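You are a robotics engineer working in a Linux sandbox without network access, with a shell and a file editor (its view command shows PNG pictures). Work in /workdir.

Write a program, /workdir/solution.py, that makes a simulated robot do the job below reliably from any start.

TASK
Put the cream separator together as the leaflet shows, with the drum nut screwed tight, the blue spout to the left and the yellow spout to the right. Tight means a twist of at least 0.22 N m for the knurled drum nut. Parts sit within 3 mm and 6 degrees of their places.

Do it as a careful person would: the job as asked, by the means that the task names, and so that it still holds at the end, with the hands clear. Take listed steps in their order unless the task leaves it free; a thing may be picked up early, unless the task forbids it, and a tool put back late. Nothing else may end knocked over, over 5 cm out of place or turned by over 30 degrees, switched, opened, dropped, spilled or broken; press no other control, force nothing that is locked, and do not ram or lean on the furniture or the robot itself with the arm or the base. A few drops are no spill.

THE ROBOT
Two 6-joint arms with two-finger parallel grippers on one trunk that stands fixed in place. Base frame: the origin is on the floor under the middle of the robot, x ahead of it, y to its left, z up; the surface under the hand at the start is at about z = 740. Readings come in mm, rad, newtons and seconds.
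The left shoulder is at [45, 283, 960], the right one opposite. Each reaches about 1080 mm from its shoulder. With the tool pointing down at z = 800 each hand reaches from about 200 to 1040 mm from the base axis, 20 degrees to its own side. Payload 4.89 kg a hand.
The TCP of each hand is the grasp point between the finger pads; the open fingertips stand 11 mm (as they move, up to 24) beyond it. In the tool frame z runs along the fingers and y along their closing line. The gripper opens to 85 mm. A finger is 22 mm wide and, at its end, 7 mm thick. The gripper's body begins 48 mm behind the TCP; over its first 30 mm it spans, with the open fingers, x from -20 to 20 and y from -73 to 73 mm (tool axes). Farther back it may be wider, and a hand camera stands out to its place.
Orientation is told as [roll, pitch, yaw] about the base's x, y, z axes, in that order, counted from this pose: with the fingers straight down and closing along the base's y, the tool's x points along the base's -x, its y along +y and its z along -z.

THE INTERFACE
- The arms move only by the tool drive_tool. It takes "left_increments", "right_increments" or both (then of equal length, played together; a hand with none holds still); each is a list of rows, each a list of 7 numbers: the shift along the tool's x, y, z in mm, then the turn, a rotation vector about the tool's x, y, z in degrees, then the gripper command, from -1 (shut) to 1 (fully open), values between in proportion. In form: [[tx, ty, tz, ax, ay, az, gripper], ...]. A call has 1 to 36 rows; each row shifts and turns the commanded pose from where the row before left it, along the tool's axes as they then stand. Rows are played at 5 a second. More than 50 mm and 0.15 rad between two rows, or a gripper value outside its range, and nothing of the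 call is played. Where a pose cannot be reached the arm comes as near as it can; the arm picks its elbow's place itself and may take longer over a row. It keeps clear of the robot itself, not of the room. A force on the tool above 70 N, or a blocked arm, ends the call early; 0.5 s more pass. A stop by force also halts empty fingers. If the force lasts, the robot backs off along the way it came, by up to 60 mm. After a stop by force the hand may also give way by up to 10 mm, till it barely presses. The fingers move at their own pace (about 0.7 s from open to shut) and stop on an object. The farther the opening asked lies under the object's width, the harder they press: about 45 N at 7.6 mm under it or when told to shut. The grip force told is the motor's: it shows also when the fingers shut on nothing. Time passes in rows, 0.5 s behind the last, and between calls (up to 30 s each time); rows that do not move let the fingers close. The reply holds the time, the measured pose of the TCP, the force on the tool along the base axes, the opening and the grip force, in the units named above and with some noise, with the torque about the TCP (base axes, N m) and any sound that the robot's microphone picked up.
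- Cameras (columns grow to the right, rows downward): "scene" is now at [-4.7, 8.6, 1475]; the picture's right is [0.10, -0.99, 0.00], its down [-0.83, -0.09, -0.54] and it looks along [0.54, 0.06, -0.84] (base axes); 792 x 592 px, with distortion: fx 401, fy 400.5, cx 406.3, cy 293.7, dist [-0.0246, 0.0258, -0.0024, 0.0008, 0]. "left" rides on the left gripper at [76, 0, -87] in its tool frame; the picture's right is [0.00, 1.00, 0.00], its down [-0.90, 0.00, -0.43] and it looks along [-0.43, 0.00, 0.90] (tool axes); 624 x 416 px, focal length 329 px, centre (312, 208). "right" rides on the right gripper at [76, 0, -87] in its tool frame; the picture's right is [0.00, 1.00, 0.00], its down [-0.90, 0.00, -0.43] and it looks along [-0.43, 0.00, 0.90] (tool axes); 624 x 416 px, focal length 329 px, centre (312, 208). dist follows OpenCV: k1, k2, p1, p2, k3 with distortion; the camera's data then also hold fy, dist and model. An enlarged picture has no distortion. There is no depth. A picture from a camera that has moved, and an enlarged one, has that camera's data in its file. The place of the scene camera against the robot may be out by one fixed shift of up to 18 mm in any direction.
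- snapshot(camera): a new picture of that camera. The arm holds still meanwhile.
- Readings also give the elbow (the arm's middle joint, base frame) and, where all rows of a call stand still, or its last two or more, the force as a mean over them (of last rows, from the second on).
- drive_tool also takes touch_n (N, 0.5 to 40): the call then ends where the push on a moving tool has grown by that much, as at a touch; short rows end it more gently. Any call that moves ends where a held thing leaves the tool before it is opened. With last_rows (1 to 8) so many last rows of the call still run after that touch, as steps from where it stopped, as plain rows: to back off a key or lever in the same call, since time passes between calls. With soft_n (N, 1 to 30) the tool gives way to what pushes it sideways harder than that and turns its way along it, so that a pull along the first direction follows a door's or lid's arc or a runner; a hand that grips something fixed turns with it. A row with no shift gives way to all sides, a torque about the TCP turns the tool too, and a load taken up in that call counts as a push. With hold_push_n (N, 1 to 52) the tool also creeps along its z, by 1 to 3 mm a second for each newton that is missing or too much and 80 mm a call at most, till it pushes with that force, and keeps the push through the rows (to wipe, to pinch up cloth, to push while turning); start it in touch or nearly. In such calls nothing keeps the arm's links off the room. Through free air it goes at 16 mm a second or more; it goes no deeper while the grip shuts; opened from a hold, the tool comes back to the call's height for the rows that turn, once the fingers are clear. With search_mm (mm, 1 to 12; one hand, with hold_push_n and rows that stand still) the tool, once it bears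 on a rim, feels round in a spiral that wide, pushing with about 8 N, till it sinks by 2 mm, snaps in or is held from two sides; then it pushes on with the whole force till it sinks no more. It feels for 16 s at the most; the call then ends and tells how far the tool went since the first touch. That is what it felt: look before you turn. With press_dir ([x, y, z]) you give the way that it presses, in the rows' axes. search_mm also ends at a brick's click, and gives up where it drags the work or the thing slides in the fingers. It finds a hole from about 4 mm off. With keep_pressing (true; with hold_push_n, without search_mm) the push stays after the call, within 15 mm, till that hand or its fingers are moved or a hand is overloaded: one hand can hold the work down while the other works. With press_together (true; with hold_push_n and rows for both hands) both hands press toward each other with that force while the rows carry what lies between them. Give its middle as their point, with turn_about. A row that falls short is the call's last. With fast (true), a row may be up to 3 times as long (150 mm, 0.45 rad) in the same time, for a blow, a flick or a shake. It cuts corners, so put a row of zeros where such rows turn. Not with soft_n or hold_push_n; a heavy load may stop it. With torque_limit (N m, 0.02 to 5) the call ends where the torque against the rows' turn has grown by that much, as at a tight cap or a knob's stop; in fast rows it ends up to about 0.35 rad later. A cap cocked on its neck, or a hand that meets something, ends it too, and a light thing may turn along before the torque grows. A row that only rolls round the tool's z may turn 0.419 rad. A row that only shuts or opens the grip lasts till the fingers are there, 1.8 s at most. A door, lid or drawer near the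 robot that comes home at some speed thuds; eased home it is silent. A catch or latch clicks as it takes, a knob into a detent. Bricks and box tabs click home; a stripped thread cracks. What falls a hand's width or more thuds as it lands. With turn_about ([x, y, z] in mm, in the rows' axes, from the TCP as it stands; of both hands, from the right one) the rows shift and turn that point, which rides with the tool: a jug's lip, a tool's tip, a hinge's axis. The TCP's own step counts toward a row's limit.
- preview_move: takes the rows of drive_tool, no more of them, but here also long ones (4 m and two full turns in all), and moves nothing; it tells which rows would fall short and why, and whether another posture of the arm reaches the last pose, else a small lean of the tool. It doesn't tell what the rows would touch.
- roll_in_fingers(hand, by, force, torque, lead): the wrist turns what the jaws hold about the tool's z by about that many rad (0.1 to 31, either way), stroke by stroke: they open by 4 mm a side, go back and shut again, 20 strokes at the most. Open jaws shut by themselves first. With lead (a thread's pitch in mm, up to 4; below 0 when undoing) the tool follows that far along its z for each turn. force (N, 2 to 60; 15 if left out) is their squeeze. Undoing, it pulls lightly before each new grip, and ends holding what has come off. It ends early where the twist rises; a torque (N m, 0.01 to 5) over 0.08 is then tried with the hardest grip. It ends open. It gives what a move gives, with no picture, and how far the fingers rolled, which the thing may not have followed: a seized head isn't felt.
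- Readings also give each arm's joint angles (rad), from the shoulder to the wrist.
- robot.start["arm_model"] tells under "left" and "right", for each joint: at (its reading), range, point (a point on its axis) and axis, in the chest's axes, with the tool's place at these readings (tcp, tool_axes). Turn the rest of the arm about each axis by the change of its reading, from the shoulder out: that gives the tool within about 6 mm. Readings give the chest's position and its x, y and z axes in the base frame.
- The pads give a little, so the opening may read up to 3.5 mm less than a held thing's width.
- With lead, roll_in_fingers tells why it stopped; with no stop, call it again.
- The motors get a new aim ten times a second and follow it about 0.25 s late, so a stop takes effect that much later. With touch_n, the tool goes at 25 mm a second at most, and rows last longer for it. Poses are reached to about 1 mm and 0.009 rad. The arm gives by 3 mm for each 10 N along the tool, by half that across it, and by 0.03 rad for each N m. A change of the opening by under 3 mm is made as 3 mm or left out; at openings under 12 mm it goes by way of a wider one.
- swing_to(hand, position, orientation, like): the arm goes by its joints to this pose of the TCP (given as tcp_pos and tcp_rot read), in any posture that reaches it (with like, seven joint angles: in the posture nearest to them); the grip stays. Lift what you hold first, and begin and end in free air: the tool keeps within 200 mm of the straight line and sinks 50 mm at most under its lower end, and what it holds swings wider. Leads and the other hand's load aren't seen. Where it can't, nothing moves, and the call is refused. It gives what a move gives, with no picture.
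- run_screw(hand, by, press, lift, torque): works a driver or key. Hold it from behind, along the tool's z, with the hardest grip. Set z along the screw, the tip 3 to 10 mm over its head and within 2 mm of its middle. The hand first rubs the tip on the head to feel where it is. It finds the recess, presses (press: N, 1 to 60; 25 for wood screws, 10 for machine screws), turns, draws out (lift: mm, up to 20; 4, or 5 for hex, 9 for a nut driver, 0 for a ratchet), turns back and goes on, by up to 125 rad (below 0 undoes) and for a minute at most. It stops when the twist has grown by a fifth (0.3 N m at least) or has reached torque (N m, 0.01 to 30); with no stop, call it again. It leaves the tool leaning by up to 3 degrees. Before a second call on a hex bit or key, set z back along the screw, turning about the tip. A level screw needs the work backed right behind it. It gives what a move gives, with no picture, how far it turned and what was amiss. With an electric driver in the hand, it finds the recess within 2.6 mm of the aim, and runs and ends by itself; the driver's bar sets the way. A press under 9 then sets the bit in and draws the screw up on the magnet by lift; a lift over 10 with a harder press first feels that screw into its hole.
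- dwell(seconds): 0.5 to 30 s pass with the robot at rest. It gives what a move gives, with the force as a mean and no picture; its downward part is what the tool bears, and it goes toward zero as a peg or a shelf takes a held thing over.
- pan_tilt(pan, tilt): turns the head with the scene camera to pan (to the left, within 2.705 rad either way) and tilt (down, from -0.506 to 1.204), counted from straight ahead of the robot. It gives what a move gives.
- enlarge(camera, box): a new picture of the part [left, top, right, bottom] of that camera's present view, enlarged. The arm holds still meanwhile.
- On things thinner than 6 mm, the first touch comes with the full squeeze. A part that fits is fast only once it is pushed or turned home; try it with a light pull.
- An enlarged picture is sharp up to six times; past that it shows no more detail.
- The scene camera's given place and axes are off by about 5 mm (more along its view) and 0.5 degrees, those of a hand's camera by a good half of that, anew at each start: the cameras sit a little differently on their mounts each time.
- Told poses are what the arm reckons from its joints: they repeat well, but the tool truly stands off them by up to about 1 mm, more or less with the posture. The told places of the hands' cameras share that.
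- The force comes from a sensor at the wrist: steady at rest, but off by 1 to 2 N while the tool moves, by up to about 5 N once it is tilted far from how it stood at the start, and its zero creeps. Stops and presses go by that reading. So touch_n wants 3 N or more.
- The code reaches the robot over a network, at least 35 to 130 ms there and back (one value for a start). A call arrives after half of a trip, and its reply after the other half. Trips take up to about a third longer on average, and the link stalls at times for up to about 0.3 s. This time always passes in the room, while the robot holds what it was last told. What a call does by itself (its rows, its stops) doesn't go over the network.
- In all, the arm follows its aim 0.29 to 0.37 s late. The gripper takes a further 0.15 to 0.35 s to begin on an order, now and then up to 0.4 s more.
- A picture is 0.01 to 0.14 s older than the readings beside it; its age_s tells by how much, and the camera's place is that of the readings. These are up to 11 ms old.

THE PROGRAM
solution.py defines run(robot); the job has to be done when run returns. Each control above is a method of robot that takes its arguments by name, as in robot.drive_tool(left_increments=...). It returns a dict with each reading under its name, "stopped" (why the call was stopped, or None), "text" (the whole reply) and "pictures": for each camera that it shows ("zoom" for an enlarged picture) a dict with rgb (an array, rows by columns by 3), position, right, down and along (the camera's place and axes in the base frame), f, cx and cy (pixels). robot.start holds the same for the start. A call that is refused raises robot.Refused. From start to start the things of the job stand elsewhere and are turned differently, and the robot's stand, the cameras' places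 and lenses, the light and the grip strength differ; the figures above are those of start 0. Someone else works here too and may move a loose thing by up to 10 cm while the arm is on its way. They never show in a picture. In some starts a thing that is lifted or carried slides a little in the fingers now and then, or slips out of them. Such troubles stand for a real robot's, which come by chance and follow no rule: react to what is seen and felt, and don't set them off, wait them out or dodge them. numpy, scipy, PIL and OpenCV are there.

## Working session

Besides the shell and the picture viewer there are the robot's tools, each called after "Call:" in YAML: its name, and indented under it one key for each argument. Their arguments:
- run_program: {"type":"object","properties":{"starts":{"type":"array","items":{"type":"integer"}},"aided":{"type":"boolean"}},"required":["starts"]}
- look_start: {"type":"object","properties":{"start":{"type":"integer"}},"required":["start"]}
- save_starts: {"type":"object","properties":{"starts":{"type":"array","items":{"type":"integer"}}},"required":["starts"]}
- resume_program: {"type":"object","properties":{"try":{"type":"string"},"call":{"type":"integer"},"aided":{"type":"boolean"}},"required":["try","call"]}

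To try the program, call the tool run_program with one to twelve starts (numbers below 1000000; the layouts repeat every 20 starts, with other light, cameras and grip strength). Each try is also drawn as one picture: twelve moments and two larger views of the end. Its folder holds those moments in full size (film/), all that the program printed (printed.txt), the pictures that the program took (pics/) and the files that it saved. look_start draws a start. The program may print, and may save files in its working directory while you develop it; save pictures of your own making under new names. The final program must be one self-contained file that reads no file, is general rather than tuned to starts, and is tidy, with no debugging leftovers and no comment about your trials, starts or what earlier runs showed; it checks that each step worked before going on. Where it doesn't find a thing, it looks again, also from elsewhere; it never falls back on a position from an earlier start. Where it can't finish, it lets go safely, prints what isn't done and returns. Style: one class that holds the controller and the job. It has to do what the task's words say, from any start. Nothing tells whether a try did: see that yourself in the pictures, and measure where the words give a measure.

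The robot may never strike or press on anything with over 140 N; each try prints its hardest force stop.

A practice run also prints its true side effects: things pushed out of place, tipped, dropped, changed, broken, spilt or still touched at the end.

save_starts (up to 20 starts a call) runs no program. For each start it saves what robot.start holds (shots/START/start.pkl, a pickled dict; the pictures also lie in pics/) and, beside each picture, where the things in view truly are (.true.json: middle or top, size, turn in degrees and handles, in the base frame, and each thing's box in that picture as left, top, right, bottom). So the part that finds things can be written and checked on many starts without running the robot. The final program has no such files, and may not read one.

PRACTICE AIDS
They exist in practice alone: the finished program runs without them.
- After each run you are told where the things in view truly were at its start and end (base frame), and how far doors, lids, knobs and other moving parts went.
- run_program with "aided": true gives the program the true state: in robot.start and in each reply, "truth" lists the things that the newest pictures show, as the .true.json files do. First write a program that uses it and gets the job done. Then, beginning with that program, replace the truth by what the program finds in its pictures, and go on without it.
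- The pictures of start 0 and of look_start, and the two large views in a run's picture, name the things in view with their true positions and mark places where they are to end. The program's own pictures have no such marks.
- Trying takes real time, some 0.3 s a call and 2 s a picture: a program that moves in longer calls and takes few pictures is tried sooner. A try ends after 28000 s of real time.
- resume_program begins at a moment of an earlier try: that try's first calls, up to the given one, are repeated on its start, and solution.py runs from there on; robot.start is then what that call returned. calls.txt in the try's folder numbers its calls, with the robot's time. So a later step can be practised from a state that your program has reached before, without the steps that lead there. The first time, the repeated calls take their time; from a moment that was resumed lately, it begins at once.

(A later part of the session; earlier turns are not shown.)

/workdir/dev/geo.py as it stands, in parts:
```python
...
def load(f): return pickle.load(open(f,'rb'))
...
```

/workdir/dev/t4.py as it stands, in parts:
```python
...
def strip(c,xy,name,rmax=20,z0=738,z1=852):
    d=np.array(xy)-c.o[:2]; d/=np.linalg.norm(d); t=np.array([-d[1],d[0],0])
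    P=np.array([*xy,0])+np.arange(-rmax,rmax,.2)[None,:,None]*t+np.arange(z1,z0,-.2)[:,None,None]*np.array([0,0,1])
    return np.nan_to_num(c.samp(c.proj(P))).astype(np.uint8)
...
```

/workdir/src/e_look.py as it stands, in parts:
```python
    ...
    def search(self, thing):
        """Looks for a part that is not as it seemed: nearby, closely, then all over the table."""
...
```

```bash
cd /workdir; cat src/e_look.py src/f_plan.py
```

```text
    # ------------------------------------------------------------------ looking

    def look(self, hand, target=None, radius=0.0):
        """A hand's view, enlarged round a point if one is given."""
        pos, rot = self.pose(hand)
        if target is None:
            picture = self.call('snapshot', camera=hand)['pictures'][hand]
        else:
            local = ((target - pos) @ rot - CAMERA_PLACE) @ CAMERA_AXES
            scale = self.robot.start['pictures'][hand]['f'] / local[2]
            half = int(np.clip(radius * scale / 2, 18, PICTURE[1] / 4)) * np.array([3, 2])
            middle = np.clip(np.round(PICTURE / 2 + local[:2] * scale), half, PICTURE - half)
            box = np.r_[middle - half, middle + half].astype(int).tolist()
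            picture = self.call('enlarge', camera=hand, box=box)['pictures']['zoom']
        return self.make_view(hand, picture, pos, self.state[hand + '_width'])

    def look_at(self, thing, margin):
        radius, height = self.size(thing.name)
        if 'spout' in thing.name:
            radius = PARTS[thing.name].bar[-1][0]
        return self.look(self.hand, self.middle(thing), max(radius, 0.45 * height) * 1.1 + margin)

    def visit(self, target, distance, yaw=0.0, tilt=0.0, aside=0.0):
        """Aims the working hand's camera at a point, from farther if need be. Tells if it could."""
        hand, rot = self.hand, self.tool(yaw, tilt)
        self.use(hand)
        for extra in (0, 40, 80, 130):
            pose = target - rot @ (CAMERA_PLACE + CAMERA_AXES @ [aside, 0, distance + extra]), rot
            if (self.clearance(hand, [pose], 85, self.stack + self.loose) > 10
                    and self.reachable(hand, [pose])):
                self.travel(hand, *pose, 85)
                return True
        return False

    def top(self):
        """The height of the separator as far as it is built."""
        return max((t.pos[2] + self.size(t.name)[1] for t in self.stack), default=TABLE)

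    def to_fit(self):
        return ORDER[max(len(self.stack) - 1, 0):]

    def missing(self):
        """The names of the parts that are neither fitted nor found."""
        return list((Counter(self.to_fit()) - Counter(t.name for t in self.loose)).elements())

    def overhead(self):
        """A height at which a hand clears everything, also a part that sits astray."""
        return max(1070, self.top() + self.size(self.to_fit()[0])[1] + 60)

    def survey(self, shift):
        """Views of the whole table, taken by both hands from above."""
        height = self.overhead()
        self.move({hand: [(np.r_[pos[:2], height], rot)] for hand, (pos, rot) in self.aim.items()})
        self.opening = {hand: 85.0 for hand in SIDE}
        views = []
        for x, y in ((430, 210), (690, 210), (690, -50), (430, -50)):
            self.move({hand: [(np.array([x - abs(shift) / 2, y + shift + 270 * side, height]),
                               self.tool(0, -20))] for hand, side in SIDE.items()})
            views += [self.look(hand) for hand in SIDE]
        return views

    def calibrate_hand(self, hand):
        """Calibrates a hand's camera on the motor. Gives the views and the motor's place."""
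        self.use(hand)
        motor, views = self.stack[0], []
        rim = motor.pos + self.size('motor')[1] * UP
        for stand in STANDS:
            if len(views) < 4 and self.visit(rim, *stand):
                views.append(self.look(hand, rim, 85))
        if len(views) < 3 or not self.visit(rim, 140):
            raise RuntimeError(f'the {hand} hand does not reach the motor')
        views.append(self.look(hand, rim, 85))
        self.offsets[hand], place, misfit = self.calibrate(views, motor.pos)
        if misfit > 0.3:
            raise RuntimeError('the pictures of the motor disagree')
        self.axis[hand] = self.fit('motor', views[-1:], place, LEVEL, NEAR).pos[:2]
        return views, place

    def find_motor(self, shift):
        """Finds the table, the leaflet and the motor, and calibrates. Gives the survey's views."""
        self.offsets = {hand: np.zeros(6) for hand in SIDE}
        self.loose = []
        views = self.survey(shift)
        for hand in SIDE:
            self.cloth[hand] = self.table_colour([view for view in views if view.hand == hand])
        self.stack = self.identify(views, ['motor'], [])
        if not self.stack:
            raise RuntimeError('the motor was not found')
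        self.edges_of_table = self.trace_table(views)
        self.leaflet = self.trace_leaflet(views)
        (left, place), (right, other) = [self.calibrate_hand(hand) for hand in SIDE]
        motor = self.stack[0]
        motor.pos, motor.off = (place + other) / 2, np.zeros(2)
        turns = [rot for rot in (self.aligned(motor, v) for v in left + right) if rot is not None]
        if not turns or np.linalg.norm(place - other) > 4:
            raise RuntimeError('the motor could not be measured')
        for view in views:
            self.mount(view, self.offsets[view.hand])
        motor.rot = min(turns, key=lambda rot: sum(self.between(rot, turn, 180) for turn in turns))
        motor.rot = self.label_side(motor, views + left + right)
        return views

    def measure_motor(self, facing):
        """Looks anew where the empty motor stands; facing is about where it should face."""
        hand, motor = self.hand, self.stack[0]
        for distance, reach in ((340, 125), (140, 12)):
            rim = motor.pos + self.size('motor')[1] * UP
            self.visit(rim, distance)
            view = self.look(hand, rim, 75 + reach)
            places = self.candidates('motor', view, motor.pos, LEVEL, reach, distance / 300)
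            motor.pos = places[0][1]
        seen = self.fit('motor', [view], motor.pos, LEVEL, NEAR)
        rot = self.aligned(seen, view)
        if rot is None or seen.match < 0.4:
            raise RuntimeError('the motor is lost')
        moved = seen.pos[:2] - self.axis[hand]
        self.axis = {side: axis + moved for side, axis in self.axis.items()}
        motor.pos = np.r_[self.axis[hand], TABLE]
        motor.rot = self.turn('z', facing + self.wrap(self.heading(rot) - facing, 180))

    def take_stock(self, views=None):
        """Finds all parts that are still to be fitted, looking again for any that it misses."""
        self.loose = [thing for thing in self.loose if not self.standing(thing)]
        for shift in SURVEY_SHIFTS:
            views = views or self.survey(shift)
            self.leaflet = self.trace_leaflet(views)
            found = self.identify(views, self.missing(), self.stack + self.loose)
            self.loose += found
            for thing in found:
                if thing.match < 1:
                    self.verify(thing)
            self.board = self.board or [thing.pos[:2] for thing in self.loose
                                        if thing.name in ('seal', 'stopper')]
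            if self.to_fit()[0] in self.missing():
                self.confirm(self.to_fit()[0])
            for name in self.missing():
                spots = [*self.suspects(name, views)]
                spots += [np.r_[self.stack[0].pos[:2], self.top() - down] for down in (0, 75)]
                any(self.examine(name, spot + 0.7 * min(self.size(name)) * UP) for spot in spots)
            if self.leaflet and not self.missing():
                break
            views = None

    def verify(self, thing):
        """Takes a closer look at a doubtful find, and forgets it if it is not what it seemed."""
        self.hand = self.hand_for(thing.pos)
        if self.visit(self.middle(thing), 190) and not self.locate(thing):
            self.forget(thing)
            self.mistaken.append(thing)

    @staticmethod
    def hand_for(point):
        return 'left' if point[1] > 40 else 'right'

    def examine(self, name, point):
        """Looks from several sides for a part that lies anyhow near a point; notes it if found."""
        self.hand = self.hand_for(point)
        views = []
        for yaw, tilt in ((0, -20), (-70, 5), (70, 5), (0, 5), (-120, 0), (120, 0), (0, 25)):
            if len(views) < 3 and self.visit(point, 230, yaw, tilt):
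                views.append(self.look(self.hand, point, 0.6 * max(self.size(name)) + 55))
        seen = self.recognise(name, views, point) if len(views) > 1 else None
        self.loose += [seen] if seen else []
        return seen is not None

    def standing(self, thing):
        """Whether a part stands upright in one of its usual ways."""
        rests = PARTS[thing.name].rests
        return self.lean(thing.rot) < 3 and any(abs(thing.pos[2] - TABLE - r) < 2 for r in rests)

    def locate(self, thing):
        """A loose part's pose from a close picture, or None if it isn't there."""
        name, view = thing.name, self.look_at(thing, 15)
        if self.standing(thing):
            fits = []
            for rest in PARTS[name].rests:
                pos = np.r_[thing.pos[:2], TABLE + rest]
                pos = self.candidates(name, view, pos, LEVEL, 16, 0.5)[0][1]
                fits.append(self.fit(name, [view], pos, self.turn('z', self.heading(thing.rot)),
                                     (2, 2, 0.5, 0, 0, 0)))
            seen = max(fits, key=lambda fit: fit.match)
        else:
            seen = self.fit(name, [view], thing.pos, thing.rot, (2.5, 2.5, 0.7, 1.2, 1.2, 1.2),
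                            (self.middle(thing), LEVEL), self.lean(thing.rot) > 25)
        if seen.match < 0.45:
            return None
        if PARTS[name].bar and self.lean(seen.rot) < 25:
            rot = self.aligned(seen, view)
            if rot is not None and (name == 'base' or self.between(rot, thing.rot) < 8):
                seen.rot = rot
        return seen

    def between(self, rot, other, period=360):
        return abs(self.wrap(self.heading(rot) - self.heading(other), period))

    def forget(self, thing):
        self.loose = [other for other in self.loose if other is not thing]

    def search(self, thing):
        """Looks for a part that is not as it seemed: nearby, closely, then all over the table."""
        self.forget(thing)
        self.visit(thing.pos * [1, 1, 0] + TABLE * UP, self.overhead() - 650, 0, -15)
        found = self.identify([self.look(self.hand)], [thing.name], self.stack + self.loose)
        if found and 8 < np.linalg.norm(found[0].pos - thing.pos) < 150:
            self.loose += found
        elif not self.examine(thing.name, self.middle(thing)):
            self.mistaken.append(thing)
            self.take_stock()

    # ------------------------------------------------------------------ planning

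    def seats(self, name):
        """The poses in which a part may end up in the separator."""
        support = next(thing for thing in self.stack if thing.name == SEATS[name].on)
        pos = np.r_[self.axis[self.hand] + 0.6 * support.off, TABLE + SEATS[name].height]
        if name == 'disc':
            pos[2] += DISC_PITCH * sum(thing.name == name for thing in self.stack)
        facing = self.heading(self.stack[0].rot)
        headings = {'base': [facing, facing + 180], 'blue spout': [facing / 2 + 135],
                    'yellow spout': [facing / 2 - 45]}.get(name, range(0, 360, 15))
        return [Record(name=name, pos=pos, rot=self.turn('z', heading)) for heading in headings]

    def off_axis(self, thing):
        return np.linalg.norm((thing.pos - self.stack[0].pos)[:2])

    def astray(self, thing):
        """Whether a part sits about upright on the separator."""
        return self.off_axis(thing) < 15 and self.lean(thing.rot) < 25

    def usual_holds(self, name):
        """The grips in which a part is seated. A hold is the part's pose in the tool frame."""
        grip, holds = GRIPS[name], []
        for tilt, side in product(grip.tilts, (1, -1) if grip.wall else (0,)):
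            rot = self.tool(0, tilt)
            corner = -11 * np.sign(tilt) * rot[:, 0] * (1 if grip.wall else UP)
            pos = [0, side * grip.wall, grip.height] + corner - self.tip(grip.width) * rot[:, 2]
            holds.append(Record(name=name, pos=-pos @ rot, rot=rot.T, tilt=tilt, side=side,
                                width=grip.width, opening=grip.opening, release=grip.release,
                                entry=(self.size(name)[1] - grip.height + 9) * rot[2],
                                usual=True, cost=abs(tilt) / 6))
        return holds

    @cache
    def other_holds(self, name):
        """Grips from all sides, wherever the fingers fit round the part."""
        holds = []
        for (wall, height, width), tilt, off, depth, side in product(
                GRIPS[name].others, range(-180, 180, 15), (0, -7, 7), (11, 5), (1, -1)):
            rot, opening = self.tool(0, tilt), min(width + 16, 85)
            pos = [0, side * wall, height] - rot @ [off, 0, self.tip(width) - depth]
            hold = Record(name=name, pos=-pos @ rot, rot=rot.T, tilt=tilt, width=width,
                          side=side * np.sign(wall), opening=opening, release=opening,
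                          entry=np.array([0, 0, -45.0]), usual=False,
                          cost=2 + abs(off) / 7 + (11 - depth) / 6)
            hands = [self.hand_balls(round(gap)) - [0, 0, back, 0] for gap, back in
                     ((width + 5, 0), (opening, 0), (opening, 15), (opening, 30), (opening, 45))]
            gaps = ((self.distance(hold, balls[:, :3]) - balls[:, 3]).min() for balls in hands)
            if (wall or side > 0) and all(gap > 0.5 for gap in gaps):
                holds.append(hold)
        return holds

    def landing(self, hold):
        """The least lean at which a hold can leave its part on the table, and the tool's tilt."""
        for lean, sense in product(GRIPS[hold.name].leans, (1, -1)):
            tilt = self.wrap(hold.tilt - lean * sense * (np.sign(hold.tilt) or 1))
            if -80 <= tilt <= 50:
                part = self.carried(hold, (TABLE * UP, self.tool(0, tilt)))
                body = self.part_balls(hold.name)
                sink = self.over_table(self.placed(body[body[:, 3] == 0], part.pos, part.rot))
                balls = np.vstack([self.placed(self.hand_balls(round(gap)), (TABLE - sink) * UP,
                                               self.tool(0, tilt))
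                                   for gap in (hold.width, hold.opening)])
                if self.over_table(balls) > 0.3 and self.over_table(balls[balls[:, 3] > 12]) > 7:
                    return lean, tilt
        return None

    @staticmethod
    def holding_at(held, thing):
        """The tool's pose that brings a held part to a pose."""
        rot = thing.rot @ held.rot.T
        return thing.pos - rot @ held.pos, rot

    def ways(self, thing, holds):
        """All ways to take a part in these holds, the plainest first."""
        axis, ways = thing.rot[:, 2], []
        frame = (self.turn('z', np.degrees(np.arctan2(axis[1], axis[0])))
                 @ self.turn('y', self.lean(thing.rot)))
        away = np.r_[(thing.pos - self.stack[0].pos)[:2], 0]
        away /= max(np.linalg.norm(away), 1)
        for spin in range(0, 360, 15):
            turned = frame @ self.turn('z', spin)
            for hold in holds:
                rot = turned @ hold.rot.T
                lean, wall = self.lean(rot @ TOOL_DOWN), hold.side * rot[:, 1]
                on_tube = 'spout' in thing.name and wall @ thing.rot[:, 0] > 0.88
                if lean > 65 or abs(self.yaw(rot)) > 136 or on_tube:
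                    continue
                cost = hold.cost + abs(self.yaw(rot)) / 60 + (lean / 25) ** 2 + 6 * abs(rot[2, 1])
                if thing.name == 'seal' and self.astray(thing):
                    # A seal that lies askew on the base's step is pinched on its high side.
                    cost -= 200 * wall[2]
                ways += [Record(hold=hold, rot=rot, out=away * out, cost=cost + out / 15, room={})
                         for out in ((0, 25, 55) if hold.usual else (0,))]
        return sorted(ways, key=lambda way: way.cost)

    def approach(self, thing, way):
        """The tool's poses from the close look down to the grasp."""
        axis = way.rot @ way.hold.rot[:, 2]
        rot = Rotation.from_rotvec(np.cross(axis, thing.rot[:, 2])).as_matrix() @ way.rot
        pos = thing.pos - rot @ way.hold.pos
        over = pos + rot @ way.hold.entry
        hover = over + way.out + 12 * UP - (65 if way.hold.usual else 35) * rot[:, 2]
        return [(hover, rot), (over + way.out, rot), (over, rot), (pos, rot)]

    @staticmethod
    def escape(grasp, way, rise):
        pos, rot = grasp
        return [(pos + step, rot) for step in (8 * UP, 8 * UP + way.out, rise * UP + way.out)]

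    def room(self, hand, thing, way):
        """The least gap to anything else while a part is taken in this way."""
        hold, poses = way.hold, self.approach(thing, way)
        others = [other for other in self.loose if other is not thing]
        others += [] if hold.usual and self.astray(thing) else self.stack
        board = self.bottom(thing) < TABLE + 3
        gap = self.clearance(hand, poses[-1:], hold.width, others, board)
        if gap > 0:
            down = self.path(poses[0], poses, 20)
            gap = min(gap, self.clearance(hand, down, hold.opening, others, board))
        if gap > 0:
            up = poses[-1:] + self.path(poses[-1], self.escape(poses[-1], way, 150), 12)
            lifted = self.gaps(self.sweep(hand, up, hold.width, self.in_tool(thing, poses[-1])),
                               others, board)
            # A part that lies against another one may stay that close to it.
            gap = gap if lifted.min() > lifted[0] - 2 else min(gap, lifted.min() + 3)
        return gap

    def onto_seat(self, hand, held, hold, yaw):
        """The handiest pose of the tool that seats a held part, or None."""
        poses = [self.holding_at(held, seat) for seat in self.seats(held.name)]
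        others = [thing for thing in self.loose if not self.astray(thing)]
        others += [] if hold.usual else self.stack
        for pose in sorted(poses, key=lambda pose: abs(self.yaw(pose[1]) - yaw / 2)):
            if abs(self.yaw(pose[1])) < 140 and self.clearance(hand, [pose], 50, others) > 5:
                return pose
        return None

    def onto_table(self, hand, held, hold, yaw):
        """A pose of the tool that leaves a held part on a free spot of the table, or None."""
        front, _, right, left = self.edges_of_table
        spots = np.array([(x, y, TABLE + 10, 0) for x in np.arange(front + 110, 660, 20)
                          for y in np.arange(right + 150, left - 150, 20)])
        others = self.stack + self.loose
        free = self.gaps(spots[:, None], others) - max(self.size(held.name))
        merit = (np.minimum(free, 55) - 0.04 * abs(spots[:, 1] - 260 * SIDE[hand])
                 - 0.08 * abs(spots[:, 0] - 470))
        yaws = sorted(range(-135, 136, 15), key=lambda option: abs(option - yaw))
        for spot, option in product(spots[np.argsort(-merit)[:45:3], :3], yaws):
            rot = self.tool(option, self.landing(hold)[1])
            part = self.carried(held, (spot, rot))
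            pos = 2 * spot - self.middle(part)
            pos[2] = spot[2] + TABLE - self.bottom(part)
            poses = [(pos, rot), (pos + rot @ hold.entry, rot), (pos + 60 * UP, rot)]
            loaded = self.sweep(hand, poses[::2], hold.width, held)
            if (self.clearance(hand, poses, hold.opening, others) > 6
                    and self.gaps(loaded, others).min() > 8):
                return pos, rot
        return None

    def plan(self, thing, holds, onto):
        """Chooses a way to take a part so that it gets onto its target, and frees a hand for it."""
        divide = 40 - 90 * SIDE.get(self.hand, 0)
        hands = sorted(SIDE, key=lambda hand: SIDE[hand] * (divide - thing.pos[1]))
        ways, tries = self.ways(thing, holds), 0
        for margin, hand, way in product((14, 7, 2), hands, ways):
            if hand not in way.room:
                way.room[hand] = self.room(hand, thing, way)
            if way.room[hand] < margin:
                continue
            way.room[hand], tries = -1, tries + 1
            poses = self.approach(thing, way)
            release = onto(hand, self.in_tool(thing, poses[-1]), way.hold, self.yaw(way.rot))
            if release is not None:
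                self.use(hand)
                high = [(pos + 130 * UP, rot) for pos, rot in (poses[-1], release)]
                if self.reachable(hand, high[:1] + poses + high + [release]):
                    return way
            if tries > 80:
                break
        return None

    def plan_seating(self, thing):
        """A way to take a part straight to its seat, or None."""
        holds = self.usual_holds(thing.name) if self.lean(thing.rot) < 25 else []
        if thing.name == 'stopper':
            holds += [hold for hold in self.other_holds('stopper') if abs(hold.tilt) <= 60]
        return self.plan(thing, holds, self.onto_seat)

    def plan_shift(self, thing):
        """A way to move a part to a free spot that leaves it more upright, or None."""
        holds = []
        for hold in self.usual_holds(thing.name) + self.other_holds(thing.name):
            landing = self.landing(hold)
            if landing and landing[0] < max(self.lean(thing.rot) - 25, 1):
                extra = min(landing[0], 70) / 8 + (landing[1] / 40) ** 2
                holds.append(Record(**{**vars(hold), 'cost': hold.cost + extra}))
        return self.plan(thing, holds, self.onto_table)
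```

```bash
cd /workdir; ls runs/034_start38; cat runs/034_start38/printed.txt | tail -30; grep -n "" runs/034_start38/log.txt | sed -n '/c029[0-9]/,$p' | cut -c1-200 | head -120
```

```text
calls.txt
film
film.png
log.txt
pics
printed.txt
solution.py
state_c0045.pkl
state_c0061.pkl
state_c0080.pkl
state_c0096.pkl
state_c0112.pkl
state_c0129.pkl
state_c0145.pkl
state_c0161.pkl
state_c0177.pkl
state_c0193.pkl
state_c0209.pkl
state_c0229.pkl
state_c0247.pkl
state_c0266.pkl
state_c0283.pkl
state_c0299.pkl
state_c0307.pkl
state_c0325.pkl
state_c0334.pkl
state_c0352.pkl
state_c0361.pkl
state_c0379.pkl
state_c0395.pkl
v001_survey_.pkl
v001_survey_.png
v002_survey_.pkl
v002_survey_.png
v003_survey_.pkl
v003_survey_.png
v004_survey_.pkl
v004_survey_.png
v005_survey_.pkl
v005_survey_.png
v006_survey_.pkl
v006_survey_.png
v007_survey_.pkl
v007_survey_.png
v008_survey_.pkl
v008_survey_.png
v009_find_motor_.pkl
v009_find_motor_.png
v010_find_motor_.pkl
v010_find_motor_.png
v011_find_motor_.pkl
v011_find_motor_.png
v012_find_motor_.pkl
v012_find_motor_.png
v013_find_motor_.pkl
v013_find_motor_.png
v014_find_motor_.pkl
v014_find_motor_.png
v015_find_motor_.pkl
v015_find_motor_.png
v016_find_motor_.pkl
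v016_find_motor_.png
v017_find_motor_.pkl
v017_find_motor_.png
v018_find_motor_.pkl
v018_find_motor_.png
v019_locate_base.pkl
v019_locate_base.png
v020_gauge_base.pkl
v020_gauge_base.png
v021_gauge_base.pkl
v021_gauge_base.png
v022_inspect_base.pkl
v022_inspect_base.png
v023_locate_seal.pkl
v023_locate_seal.png
v024_gauge_seal.pkl
v024_gauge_seal.png
v025_gauge_seal.pkl
v025_gauge_seal.png
v026_inspect_seal.pkl
v026_inspect_seal.png
v027_locate_disc.pkl
v027_locate_disc.png
v028_gauge_disc.pkl
v028_gauge_disc.png
v029_gauge_disc.pkl
v029_gauge_disc.png
v030_inspect_disc.pkl
v030_inspect_disc.png
v031_locate_disc.pkl
v031_locate_disc.png
v032_gauge_disc.pkl
v032_gauge_disc.png
v033_gauge_disc.pkl
v033_gauge_disc.png
v034_inspect_disc.pkl
v034_inspect_disc.png
v035_locate_disc.pkl
v035_locate_disc.png
v036_gauge_disc.pkl
v036_gauge_disc.png
v037_gauge_disc.pkl
v037_gauge_disc.png
v038_inspect_disc.pkl
v038_inspect_disc.png
v039_locate_disc.pkl
v039_locate_disc.png
v040_gauge_disc.pkl
v040_gauge_disc.png
v041_gauge_disc.pkl
v041_gauge_disc.png
v042_inspect_disc.pkl
v042_inspect_disc.png
v043_locate_disc.pkl
v043_locate_disc.png
v044_gauge_disc.pkl
v044_gauge_disc.png
v045_gauge_disc.pkl
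v045_gauge_disc.png
v046_inspect_disc.pkl
v046_inspect_disc.png
v047_locate_disc.pkl
v047_locate_disc.png
v048_gauge_disc.pkl
v048_gauge_disc.png
v049_gauge_disc.pkl
v049_gauge_disc.png
v050_inspect_disc.pkl
v050_inspect_disc.png
v051_locate_parting-disc.pkl
v051_locate_parting-disc.png
v052_gauge_parting-disc.pkl
v052_gauge_parting-disc.png
v053_gauge_parting-disc.pkl
v053_gauge_parting-disc.png
v054_inspect_parting-disc.pkl
v054_inspect_parting-disc.png
v055_locate_hood.pkl
v055_locate_hood.png
v056_gauge_hood.pkl
v056_gauge_hood.png
v057_gauge_hood.pkl
v057_gauge_hood.png
v058_inspect_hood.pkl
v058_inspect_hood.png
v059_locate_nut.pkl
v059_locate_nut.png
v060_gauge_nut.pkl
v060_gauge_nut.png
v061_gauge_nut.pkl
v061_gauge_nut.png
v062_inspect_nut.pkl
v062_inspect_nut.png
v063_locate_blue-spout.pkl
v063_locate_blue-spout.png
v064_gauge_blue-spout.pkl
v064_gauge_blue-spout.png
v065_gauge_blue-spout.pkl
v065_gauge_blue-spout.png
v066_inspect_blue-spout.pkl
v066_inspect_blue-spout.png
v067_locate_yellow-spout.pkl
v067_locate_yellow-spout.png
v068_gauge_yellow-spout.pkl
v068_gauge_yellow-spout.png
v069_gauge_yellow-spout.pkl
v069_gauge_yellow-spout.png
v070_inspect_yellow-spout.pkl
v070_inspect_yellow-spout.png
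v071_locate_chamber.pkl
v071_locate_chamber.png
v072_gauge_chamber.pkl
v072_gauge_chamber.png
v073_gauge_chamber.pkl
v073_gauge_chamber.png
v074_inspect_chamber.pkl
v074_inspect_chamber.png
v075_locate_float.pkl
v075_locate_float.png
v076_gauge_float.pkl
v076_gauge_float.png
v077_gauge_float.pkl
v077_gauge_float.png
v078_inspect_float.pkl
v078_inspect_float.png
v079_locate_bowl.pkl
v079_locate_bowl.png
v080_gauge_bowl.pkl
v080_gauge_bowl.png
v081_survey_.pkl
v081_survey_.png
v082_survey_.pkl
v082_survey_.png
v083_survey_.pkl
v083_survey_.png
v084_survey_.pkl
v084_survey_.png
v085_survey_.pkl
v085_survey_.png
v086_survey_.pkl
v086_survey_.png
v087_survey_.pkl
v087_survey_.png
v088_survey_.pkl
v088_survey_.png
v089_inspect_float.pkl
v089_inspect_float.png
v090_locate_bowl.pkl
v090_locate_bowl.png
v091_gauge_bowl.pkl
v091_gauge_bowl.png
v092_survey_.pkl
v092_survey_.png
v093_survey_.pkl
v093_survey_.png
v094_survey_.pkl
v094_survey_.png
v095_survey_.pkl
v095_survey_.png
v096_survey_.pkl
v096_survey_.png
v097_survey_.pkl
v097_survey_.png
v098_survey_.pkl
v098_survey_.png
v099_survey_.pkl
v099_survey_.png
v100_inspect_float.pkl
v100_inspect_float.png
v101_locate_bowl.pkl
v101_locate_bowl.png
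v102_gauge_bowl.pkl
v102_gauge_bowl.png
v103_survey_.pkl
v103_survey_.png
v104_survey_.pkl
v104_survey_.png
v105_survey_.pkl
v105_survey_.png
v106_survey_.pkl
v106_survey_.png
v107_survey_.pkl
v107_survey_.png
v108_survey_.pkl
v108_survey_.png
v109_survey_.pkl
v109_survey_.png
v110_survey_.pkl
v110_survey_.png
v111_inspect_float.pkl
v111_inspect_float.png
v112_locate_bowl.pkl
v112_locate_bowl.png
v113_gauge_bowl.pkl
v113_gauge_bowl.png
v114_gauge_bowl.pkl
v114_gauge_bowl.png
v115_inspect_bowl.pkl
v115_inspect_bowl.png
v116_locate_stopper.pkl
v116_locate_stopper.png
v117_gauge_stopper.pkl
v117_gauge_stopper.png
v118_gauge_stopper.pkl
v118_gauge_stopper.png
v119_inspect_stopper.pkl
v119_inspect_stopper.png
[656s c307]    STOP stopped in row 5 (left hand): the held thing left the tool; the commanded pose is now the measured o
Trouble: stopped in row 5 (left hand): the held thing left the tool; the commanded pose is now the measured one.
[698s c334]    STOP stopped in row 6 (left hand): the held thing left the tool; the commanded pose is now the measured o
Trouble: stopped in row 6 (left hand): the held thing left the tool; the commanded pose is now the measured one.
[739s c361]    STOP stopped in row 6 (left hand): the held thing left the tool; the commanded pose is now the measured o
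Trouble: stopped in row 6 (left hand): the held thing left the tool; the commanded pose is now the measured one.
The separator is assembled.
[824s c412] end
```

```bash
cd /workdir; grep -n "" runs/034_start38/log.txt | awk -F'c' '{print}' | tail -75 | cut -c1-220; sed -n 296,312p runs/034_start38/calls.txt | cut -c1-220
```

```text
148:[595s c270]   locate  -> <chamber [584.2 325.4 740.5] h0.0 l0.0 m0.99> | true-est [ 0.8 -0.4 -0.5] yaw-90.0 tilt0 v071_locate_chamber 
149:[600s c272]   feel free at [584.4 325.8 802.2] vs goal [0.2 0.4 0.1] F[0.5, 0.2, 0.2] w74.4
150:[600s c273]   gauge m0.92 d_in_tool [ 0.1 -0.2  0.9] [ 0.  0. -0.] | true-est [ 0.9 -0.1  0.4] yaw-90.0 tilt0 v072_gauge_chamber
151:[602s c274]   grip [left, 0] -> 57.60  
152:[608s c277]   gauge m0.97 d_in_tool [-0.1  0.2  1.2] [-0. -0. -0.] | true-est [0.4 0.1 0.2] yaw-90.0 tilt0 v073_gauge_chamber
153:[612s c279]   feel touch at [546.4 147.1 972.2] vs goal [ 0.8 -0.4  6.3] F[0.9, 0.8, 0.1] w57.6
154:[614s c280]   grip [left, 70] -> 70.80  
155:[617s c283]   inspect [chamber, 15.07] -> <chamber [546.3 147.2 910.7] h-0.0 l0.5 m0.94> | true-est [-0.1 -0.1 -0.7] yaw-90.0 tilt0 v074_inspect_chamber 
156:[617s c283] ===== install float
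157:[617s c284]   plan_seating [<float [484.7 274.7 740. ] h0.0 l0.0 m1.18>] -> <way yaw-0 lean12 hold t12 w12.8 usual out0> left 
158:[621s c286]   locate  -> <float [486.1 275.  740.3] h0.0 l0.0 m0.80> | true-est [ 0.9  0.  -0.3] yaw-90.0 tilt0 v075_locate_float 
159:[625s c288]   feel free at [481.5 275.2 782. ] vs goal [ 0.5  0.2 -0.5] F[0.5, 1.0, 0.7] w27.6
160:[625s c289]   gauge m0.87 d_in_tool [-0.1  0.1  0.7] [-0.  0. -0.] | true-est [ 0.6 -0.   0.4] yaw-90.0 tilt0 v076_gauge_float
161:[627s c290]   grip [left, 0] -> 12.80  
162:[632s c293]   gauge m0.91 d_in_tool [-0.2  0.1  0.8] [-0.  0.  0.] | true-est [0.1 0.2 0.6] yaw-90.0 tilt0 v077_gauge_float
163:[636s c295]   feel touch at [540.9 147.5 982.8] vs goal [-0.1  0.4  6.3] F[1.0, 0.9, 1.6] w12.8
164:[638s c296]   grip [left, 17] -> 16.80  
165:[641s c299]   inspect [float, 0.14] -> <float [545.9 147.4 940.7] h-0.0 l0.1 m0.65> | true-est [ 0.1 -0.4  0.3] yaw-90.0 tilt0 v078_inspect_float 
166:[641s c299] ===== install bowl
167:[641s c300]   plan_seating [<bowl [761.7 488.9 740. ] h0.0 l0.0 m1.23>] -> <way yaw-0 lean0 hold t0 w21 usual out0> left 
168:[647s c302]   locate  -> <bowl [760.7 489.7 740.3] h0.0 l0.0 m1.10> | true-est [ 0.3  0.3 -0.3] yaw87.0 tilt0 v079_locate_bowl 
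169:[653s c304]   feel free at [761.4 489.9 779.6] vs goal [0.7 0.2 1.1] F[0.4, -0.3, 0.7] w38.4
170:[653s c305]   gauge m1.09 d_in_tool [0.5 0.  0.7] [ 0. -0.  0.] | true-est [0.9 0.3 0.4] yaw87.0 tilt0 v080_gauge_bowl
171:[655s c306]   grip [left, 0] -> 22.00  
172:[656s c307]    STOP stopped in row 5 (left hand): the held thing left the tool; the commanded pose is now the measured one
173:[656s c307] take RAISED RuntimeError('stopped in row 5 (left hand): the held thing left the tool; the commanded pose is now the measured one')
174:[656s c307] ===== recover bowl
175:[658s c308]   grip [left, 34] -> 34.00  
176:[673s c322]   take_stock  -> None bowl(761,489)1.21 stop(403,315)1.13 leaflet [ 762. -428.   18.] table [ 295.  985. -495.  795.] cpu4.2
177:[680s c325]   inspect [float, 0.03] -> <float [545.8 147.5 940.8] h0.0 l0.1 m0.65> | true-est [ 0.2 -0.5  0.2] yaw-90.0 tilt0 v089_inspect_float 
178:[680s c325] ===== install bowl
179:[680s c326]   plan_seating [<bowl [761.2 488.9 740. ] h0.0 l0.0 m1.21>] -> <way yaw-0 lean0 hold t0 w21 usual out0> left 
180:[686s c328]   locate  -> <bowl [760.7 490.1 740.2] h0.0 l0.0 m1.08> | true-est [ 1.3 -0.1 -0.2] yaw87.0 tilt0 v090_locate_bowl 
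181:[692s c330]   feel free at [761.3 490.  779.3] vs goal [ 0.6 -0.1  0.8] F[0.4, 0.8, 0.3] w38.4
182:[692s c331]   gauge m1.10 d_in_tool [ 0.  -0.1  0.8] [ 0. -0. -0.] | true-est [ 1.4 -0.   0.6] yaw87.0 tilt0 v091_gauge_bowl
183:[694s c332]   grip [left, 0] -> 22.00  
184:[698s c334]    STOP stopped in row 6 (left hand): the held thing left the tool; the commanded pose is now the measured one
185:[698s c334] install RAISED RuntimeError('stopped in row 6 (left hand): the held thing left the tool; the commanded pose is now the measured one')
186:[698s c334] ===== recover bowl
187:[699s c335]   grip [left, 34] -> 34.00  
188:[714s c349]   take_stock  -> None bowl(705,401)1.22 stop(404,315)1.09 leaflet [ 762. -428.   18.] table [ 295.  985. -495.  795.] cpu4.5
189:[722s c352]   inspect [float, -0.03] -> <float [545.7 147.7 940.8] h0.0 l0.1 m0.67> | true-est [ 0.3 -0.7  0.2] yaw-90.0 tilt0 v100_inspect_float 
190:[722s c352] ===== install bowl
191:[722s c353]   plan_seating [<bowl [705.3 400.5 740. ] h0.0 l0.0 m1.22>] -> <way yaw-0 lean0 hold t0 w21 usual out0> left 
192:[727s c355]   locate  -> <bowl [704.1 401.7 740.3] h0.0 l0.0 m1.09> | true-est [ 0.9  0.3 -0.3] yaw94.0 tilt0 v101_locate_bowl 
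193:[733s c357]   feel free at [703.6 402.  779. ] vs goal [-0.5  0.3  0.4] F[0.1, 0.8, 0.7] w37.6
194:[733s c358]   gauge m1.08 d_in_tool [ 0.4 -0.1  0.7] [-0.  0.  0.] | true-est [1.3 0.4 0.4] yaw94.0 tilt0 v102_gauge_bowl
195:[735s c359]   grip [left, 0] -> 22.00  
196:[739s c361]    STOP stopped in row 6 (left hand): the held thing left the tool; the commanded pose is now the measured one
197:[739s c361] install RAISED RuntimeError('stopped in row 6 (left hand): the held thing left the tool; the commanded pose is now the measured one')
198:[739s c361] ===== recover bowl
199:[740s c362]   grip [left, 34] -> 34.00  
200:[755s c376]   take_stock  -> None bowl(674,353)1.22 stop(403,314)1.13 leaflet [ 764. -428.   18.] table [ 295.  985. -495.  795.] cpu4.6
201:[762s c379]   inspect [float, 0.00] -> <float [545.7 147.5 940.8] h-0.0 l0.0 m0.66> | true-est [ 0.3 -0.5  0.2] yaw-90.0 tilt0 v111_inspect_float 
202:[762s c379] ===== install bowl
203:[762s c380]   plan_seating [<bowl [673.9 352.7 740. ] h0.0 l0.0 m1.22>] -> <way yaw-0 lean0 hold t0 w21 usual out0> left 
204:[768s c382]   locate  -> <bowl [672.9 352.6 740.4] h0.0 l0.0 m1.07> | true-est [ 1.1  0.4 -0.4] yaw95.0 tilt0 v112_locate_bowl 
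205:[775s c384]   feel free at [673.1 353.1 779.2] vs goal [0.2 0.5 0.5] F[0.4, 0.5, 0.5] w38.4
206:[775s c385]   gauge m1.09 d_in_tool [ 0.2 -0.2  0.8] [-0. -0. -0.] | true-est [1.3 0.6 0.4] yaw95.0 tilt0 v113_gauge_bowl
207:[776s c386]   grip [left, 0] -> 22.00  
208:[782s c389]   gauge m1.08 d_in_tool [0.2 0.2 0.9] [-0.  0. -0.] | true-est [ 1.1 -0.3  0.6] yaw95.0 tilt0 v114_gauge_bowl
209:[786s c391]   feel touch at [ 545.5  147.2 1003.2] vs goal [-0.3 -0.1  6.5] F[0.6, 1.3, 1.0] w22.0
210:[787s c392]   grip [left, 34] -> 34.40  
211:[791s c395]   inspect [bowl, -0.07] -> <bowl [545.3 147.5 964.7] h0.0 l0.1 m1.08> | true-est [ 0.6 -0.5 -0.7] yaw95.0 tilt0 v115_inspect_bowl 
212:[791s c395] ===== install stopper
213:[791s c396]   plan_seating [<stopper [403.4 314.4 746. ] h0.0 l0.0 m1.13>] -> <way yaw-0 lean0 hold t0 w22 usual out0> left 
214:[796s c398]   locate  -> <stopper [403.  314.3 746. ] h0.0 l0.0 m1.54>  v116_locate_stopper 
215:[800s c400]   feel free at [403.3 314.3 850.6] vs goal [ 0.3 -0.   0.4] F[0.0, 0.9, 0.9] w42.0
216:[800s c401]   gauge m1.19 d_in_tool [-0.  -0.1  0.8] [-0.  0. -0.]  v117_gauge_stopper
217:[802s c402]   grip [left, 0] -> 21.60  
218:[809s c405]   gauge m1.25 d_in_tool [-1.1 -0.3  2.3] [0. 0. 0.]  v118_gauge_stopper
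219:[815s c407]   feel touch at [ 544.5  148.  1077.5] vs goal [-0.1  0.4  4.6] F[0.9, 0.2, 1.1] w21.6
220:[817s c408]   grip [left, 38] -> 38.40  
221:[821s c411]   inspect [stopper, -0.11] -> <stopper [545.2 147.6 972.1] h-0.0 l0.2 m1.35>  v119_inspect_stopper 
222:[824s c412] end
296 637.6 s drive_tool
297 639.5 s drive_tool
298 641.2 s drive_tool
299 641.2 s enlarge
300 642.5 s preview_move
301 646.8 s drive_tool
302 646.9 s enlarge
303 648.9 s drive_tool
304 653.2 s drive_tool
305 653.3 s enlarge
306 655.0 s drive_tool
307 656.5 s drive_tool
308 658.0 s drive_tool
309 661.1 s drive_tool
310 662.6 s drive_tool
311 665.1 s drive_tool
312 665.2 s snapshot
```

```bash
cd /workdir; for d in runs/02[4789]_start* runs/034_start*; do python3 - "$d" <<'E'
import sys,re
d=sys.argv[1]
cur=None; out=[]
for l in open(d+'/log.txt'):
    m=re.search(r'===== install (.*)',l)
    if m: cur=m.group(1).strip()
    if 'STOP' in l and 'left the tool' in l: out.append(cur+':out')
    if 'has slipped' in l and 'RAISED' in l and 'install' in l: out.append(cur+':slipped')
if out: print(d,out)
E
done; grep -h "left_finger_force\|finger_force" runs/034_start38/calls.txt | head -3; python3 - <<'E'
import pickle
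s=pickle.load(open('/workdir/runs/034_start38/state_c0307.pkl','rb'))
print(type(s), list(s)[:30] if isinstance(s,dict) else '')
print({k:v for k,v in s['state'].items() if k not in('pictures','truth')} if 'state' in s else '')
E
```

```text
runs/024_start1 ['disc:out', 'disc:out']
runs/027_start3 ['disc:out']
runs/027_start4 ['disc:out']
runs/027_start8 ['nut:out']
runs/027_start9 ['disc:out', 'hood:out', 'blue spout:out']
runs/028_start13 ['seal:out']
runs/029_start22 ['seal:out']
runs/029_start24 ['hood:out']
runs/029_start25 ['chamber:slipped', 'float:out']
runs/029_start26 ['chamber:slipped']
runs/029_start27 ['bowl:out']
runs/029_start30 ['nut:out']
runs/034_start22 ['yellow spout:out']
runs/034_start24 ['seal:out', 'parting disc:out', 'yellow spout:out']
runs/034_start36 ['disc:out']
runs/034_start38 ['bowl:out', 'bowl:out', 'bowl:out']
<class 'dict'> ['aim', 'opening', 'offsets', 'axis', 'cloth', 'edges_of_table', 'leaflet', 'board', 'loose', 'stack', 'mistaken', 'hand', 'hold', 'load', 'tight', 'f0', 'n', 'pics', 'last_pic']
```

```bash
cd /workdir; cat dev/build.sh; cat dev/x_blue3.py; cat dev/t33.py; ls dev
```

```text
#!/bin/bash
# build.sh final | dev [state.pkl [recover]]   (EXTRA=file appends an experiment)
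cd /workdir
cat src/a_head.py src/b_motion.py <(echo) src/c_vision.py <(echo) src/d_scene.py <(echo) src/e_look.py src/f_plan.py src/g_job.py | awk 'NF==0{b++;next}{n=(b>0)?((($0~/^(class|def) /))?2:1):0; for(i=0;i<n;i++)print ""; b=0; print}' > solution.py
if [ "$1" = dev ]; then
  cat dev/trace.py $EXTRA >> solution.py
  if [ -n "$2" ]; then echo "RESUME='$(base64 -w0 $2)'" >> solution.py; else echo "RESUME=None" >> solution.py; fi
  echo "RECOVER='$3'" >> solution.py
fi
python3 -m py_compile solution.py && wc -l solution.py
def _tr(self,name):
    self.look(self.hand)
    t=[t for t in self.truth if _NM.get(t['name'])==name][0]
    return np.array([*t['centre'],t['yaw'],t['tilt']])
def assemble(self):
    name='blue spout'; V={'direct':(),'3.2':(3.2,),'3.2-6.4':(3.2,6.4),'6':(6,)}
    rng=np.random.default_rng(1); ways=SeparatorJob.ways
    for k in range(32):
        key=list(V)[k%4]
        try:
            self.take(name); self.lower()
        except RuntimeError as e: print(k,e); break
        a=_tr(self,name)
        for w in V[key]: SeparatorJob.grip(self,self.hand,w)
        yaw=self.yaw(self.aim[self.hand][1]); self.let_go()
        b=_tr(self,name); print(key.ljust(8),round(yaw),(b-a).astype(int),'tilt',b[4])
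        seen=self.inspect(name,0)
        t=[t for t in self.truth if _NM.get(t['name'])==name][0]
        if not seen: break
        self.loose.append(seen)
        want=rng.choice([-30,-15,0,15,30])
        self.ways=lambda thing,holds: sorted(ways(self,thing,holds),key=lambda w:abs(self.yaw(w.rot)-want)+w.cost+np.linalg.norm(w.out))
Traced.assemble=assemble
"""final offsets (truth at each part's inspect picture and at the stopper's) vs motor"""
import sys; sys.path.insert(0,'dev')
from vlib import *
for d in sorted(sum((glob.glob(f'runs/{r}_*') for r in sys.argv[1:]),[])):
    last={}
    for f in sorted(glob.glob(d+'/v*.pkl')):
        p=pickle.load(open(f,'rb'))
        for t in p['truth'] or []:
            if t['name'] in NM and t['name']!='cone disc':
                c=np.array(t['centre'][:2],float)
                if 'spout' in t['name']: a=np.radians(t['yaw']); c-=29*np.array([np.cos(a),np.sin(a)])
                last[NM[t['name']]]=c
    m=last['motor']; log=open(d+'/log.txt').read()
    import re
    ax=re.findall(r"'left': array\(\[([^\]]+)\]\), 'right': array\(\[([^\]]+)\]",log)[-1]
    print(d[5:].ljust(12),'axisL',(np.array(ax[0].split(','),float)-m).round(1),'R',(np.array(ax[1].split(','),float)-m).round(1),*[f'{n[:4]}{(last[n]-m).round().astype(int)}' for n in('blue spout','yellow spout','chamber','float','bowl','stopper') if n in last])
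build.sh
cal0.pkl
cal1.pkl
drop.py
e1.py
e2.py
e3.py
e4.py
e5.py
e6.py
e7.py
e8.py
ed.py
geo.py
lib0.py
mont.py
refine.py
sum.py
t1.py
t10.py
t11.py
t12.py
t2.py
t20.py
t21.py
t22.py
t23.py
t24.py
t25.py
t26.py
t27.py
t28.py
t29.py
t3.py
t30.py
t31.py
t32.py
t33.py
t34.py
t35.py
t36.py
t37.py
t38.py
t39.py
t4.py
t40.py
t41.py
t42.py
t5.py
t6.py
t7.py
t8.py
t9.py
tip.py
trace.py
vlib.py
x_blue.py
x_blue2.py
x_blue3.py
```

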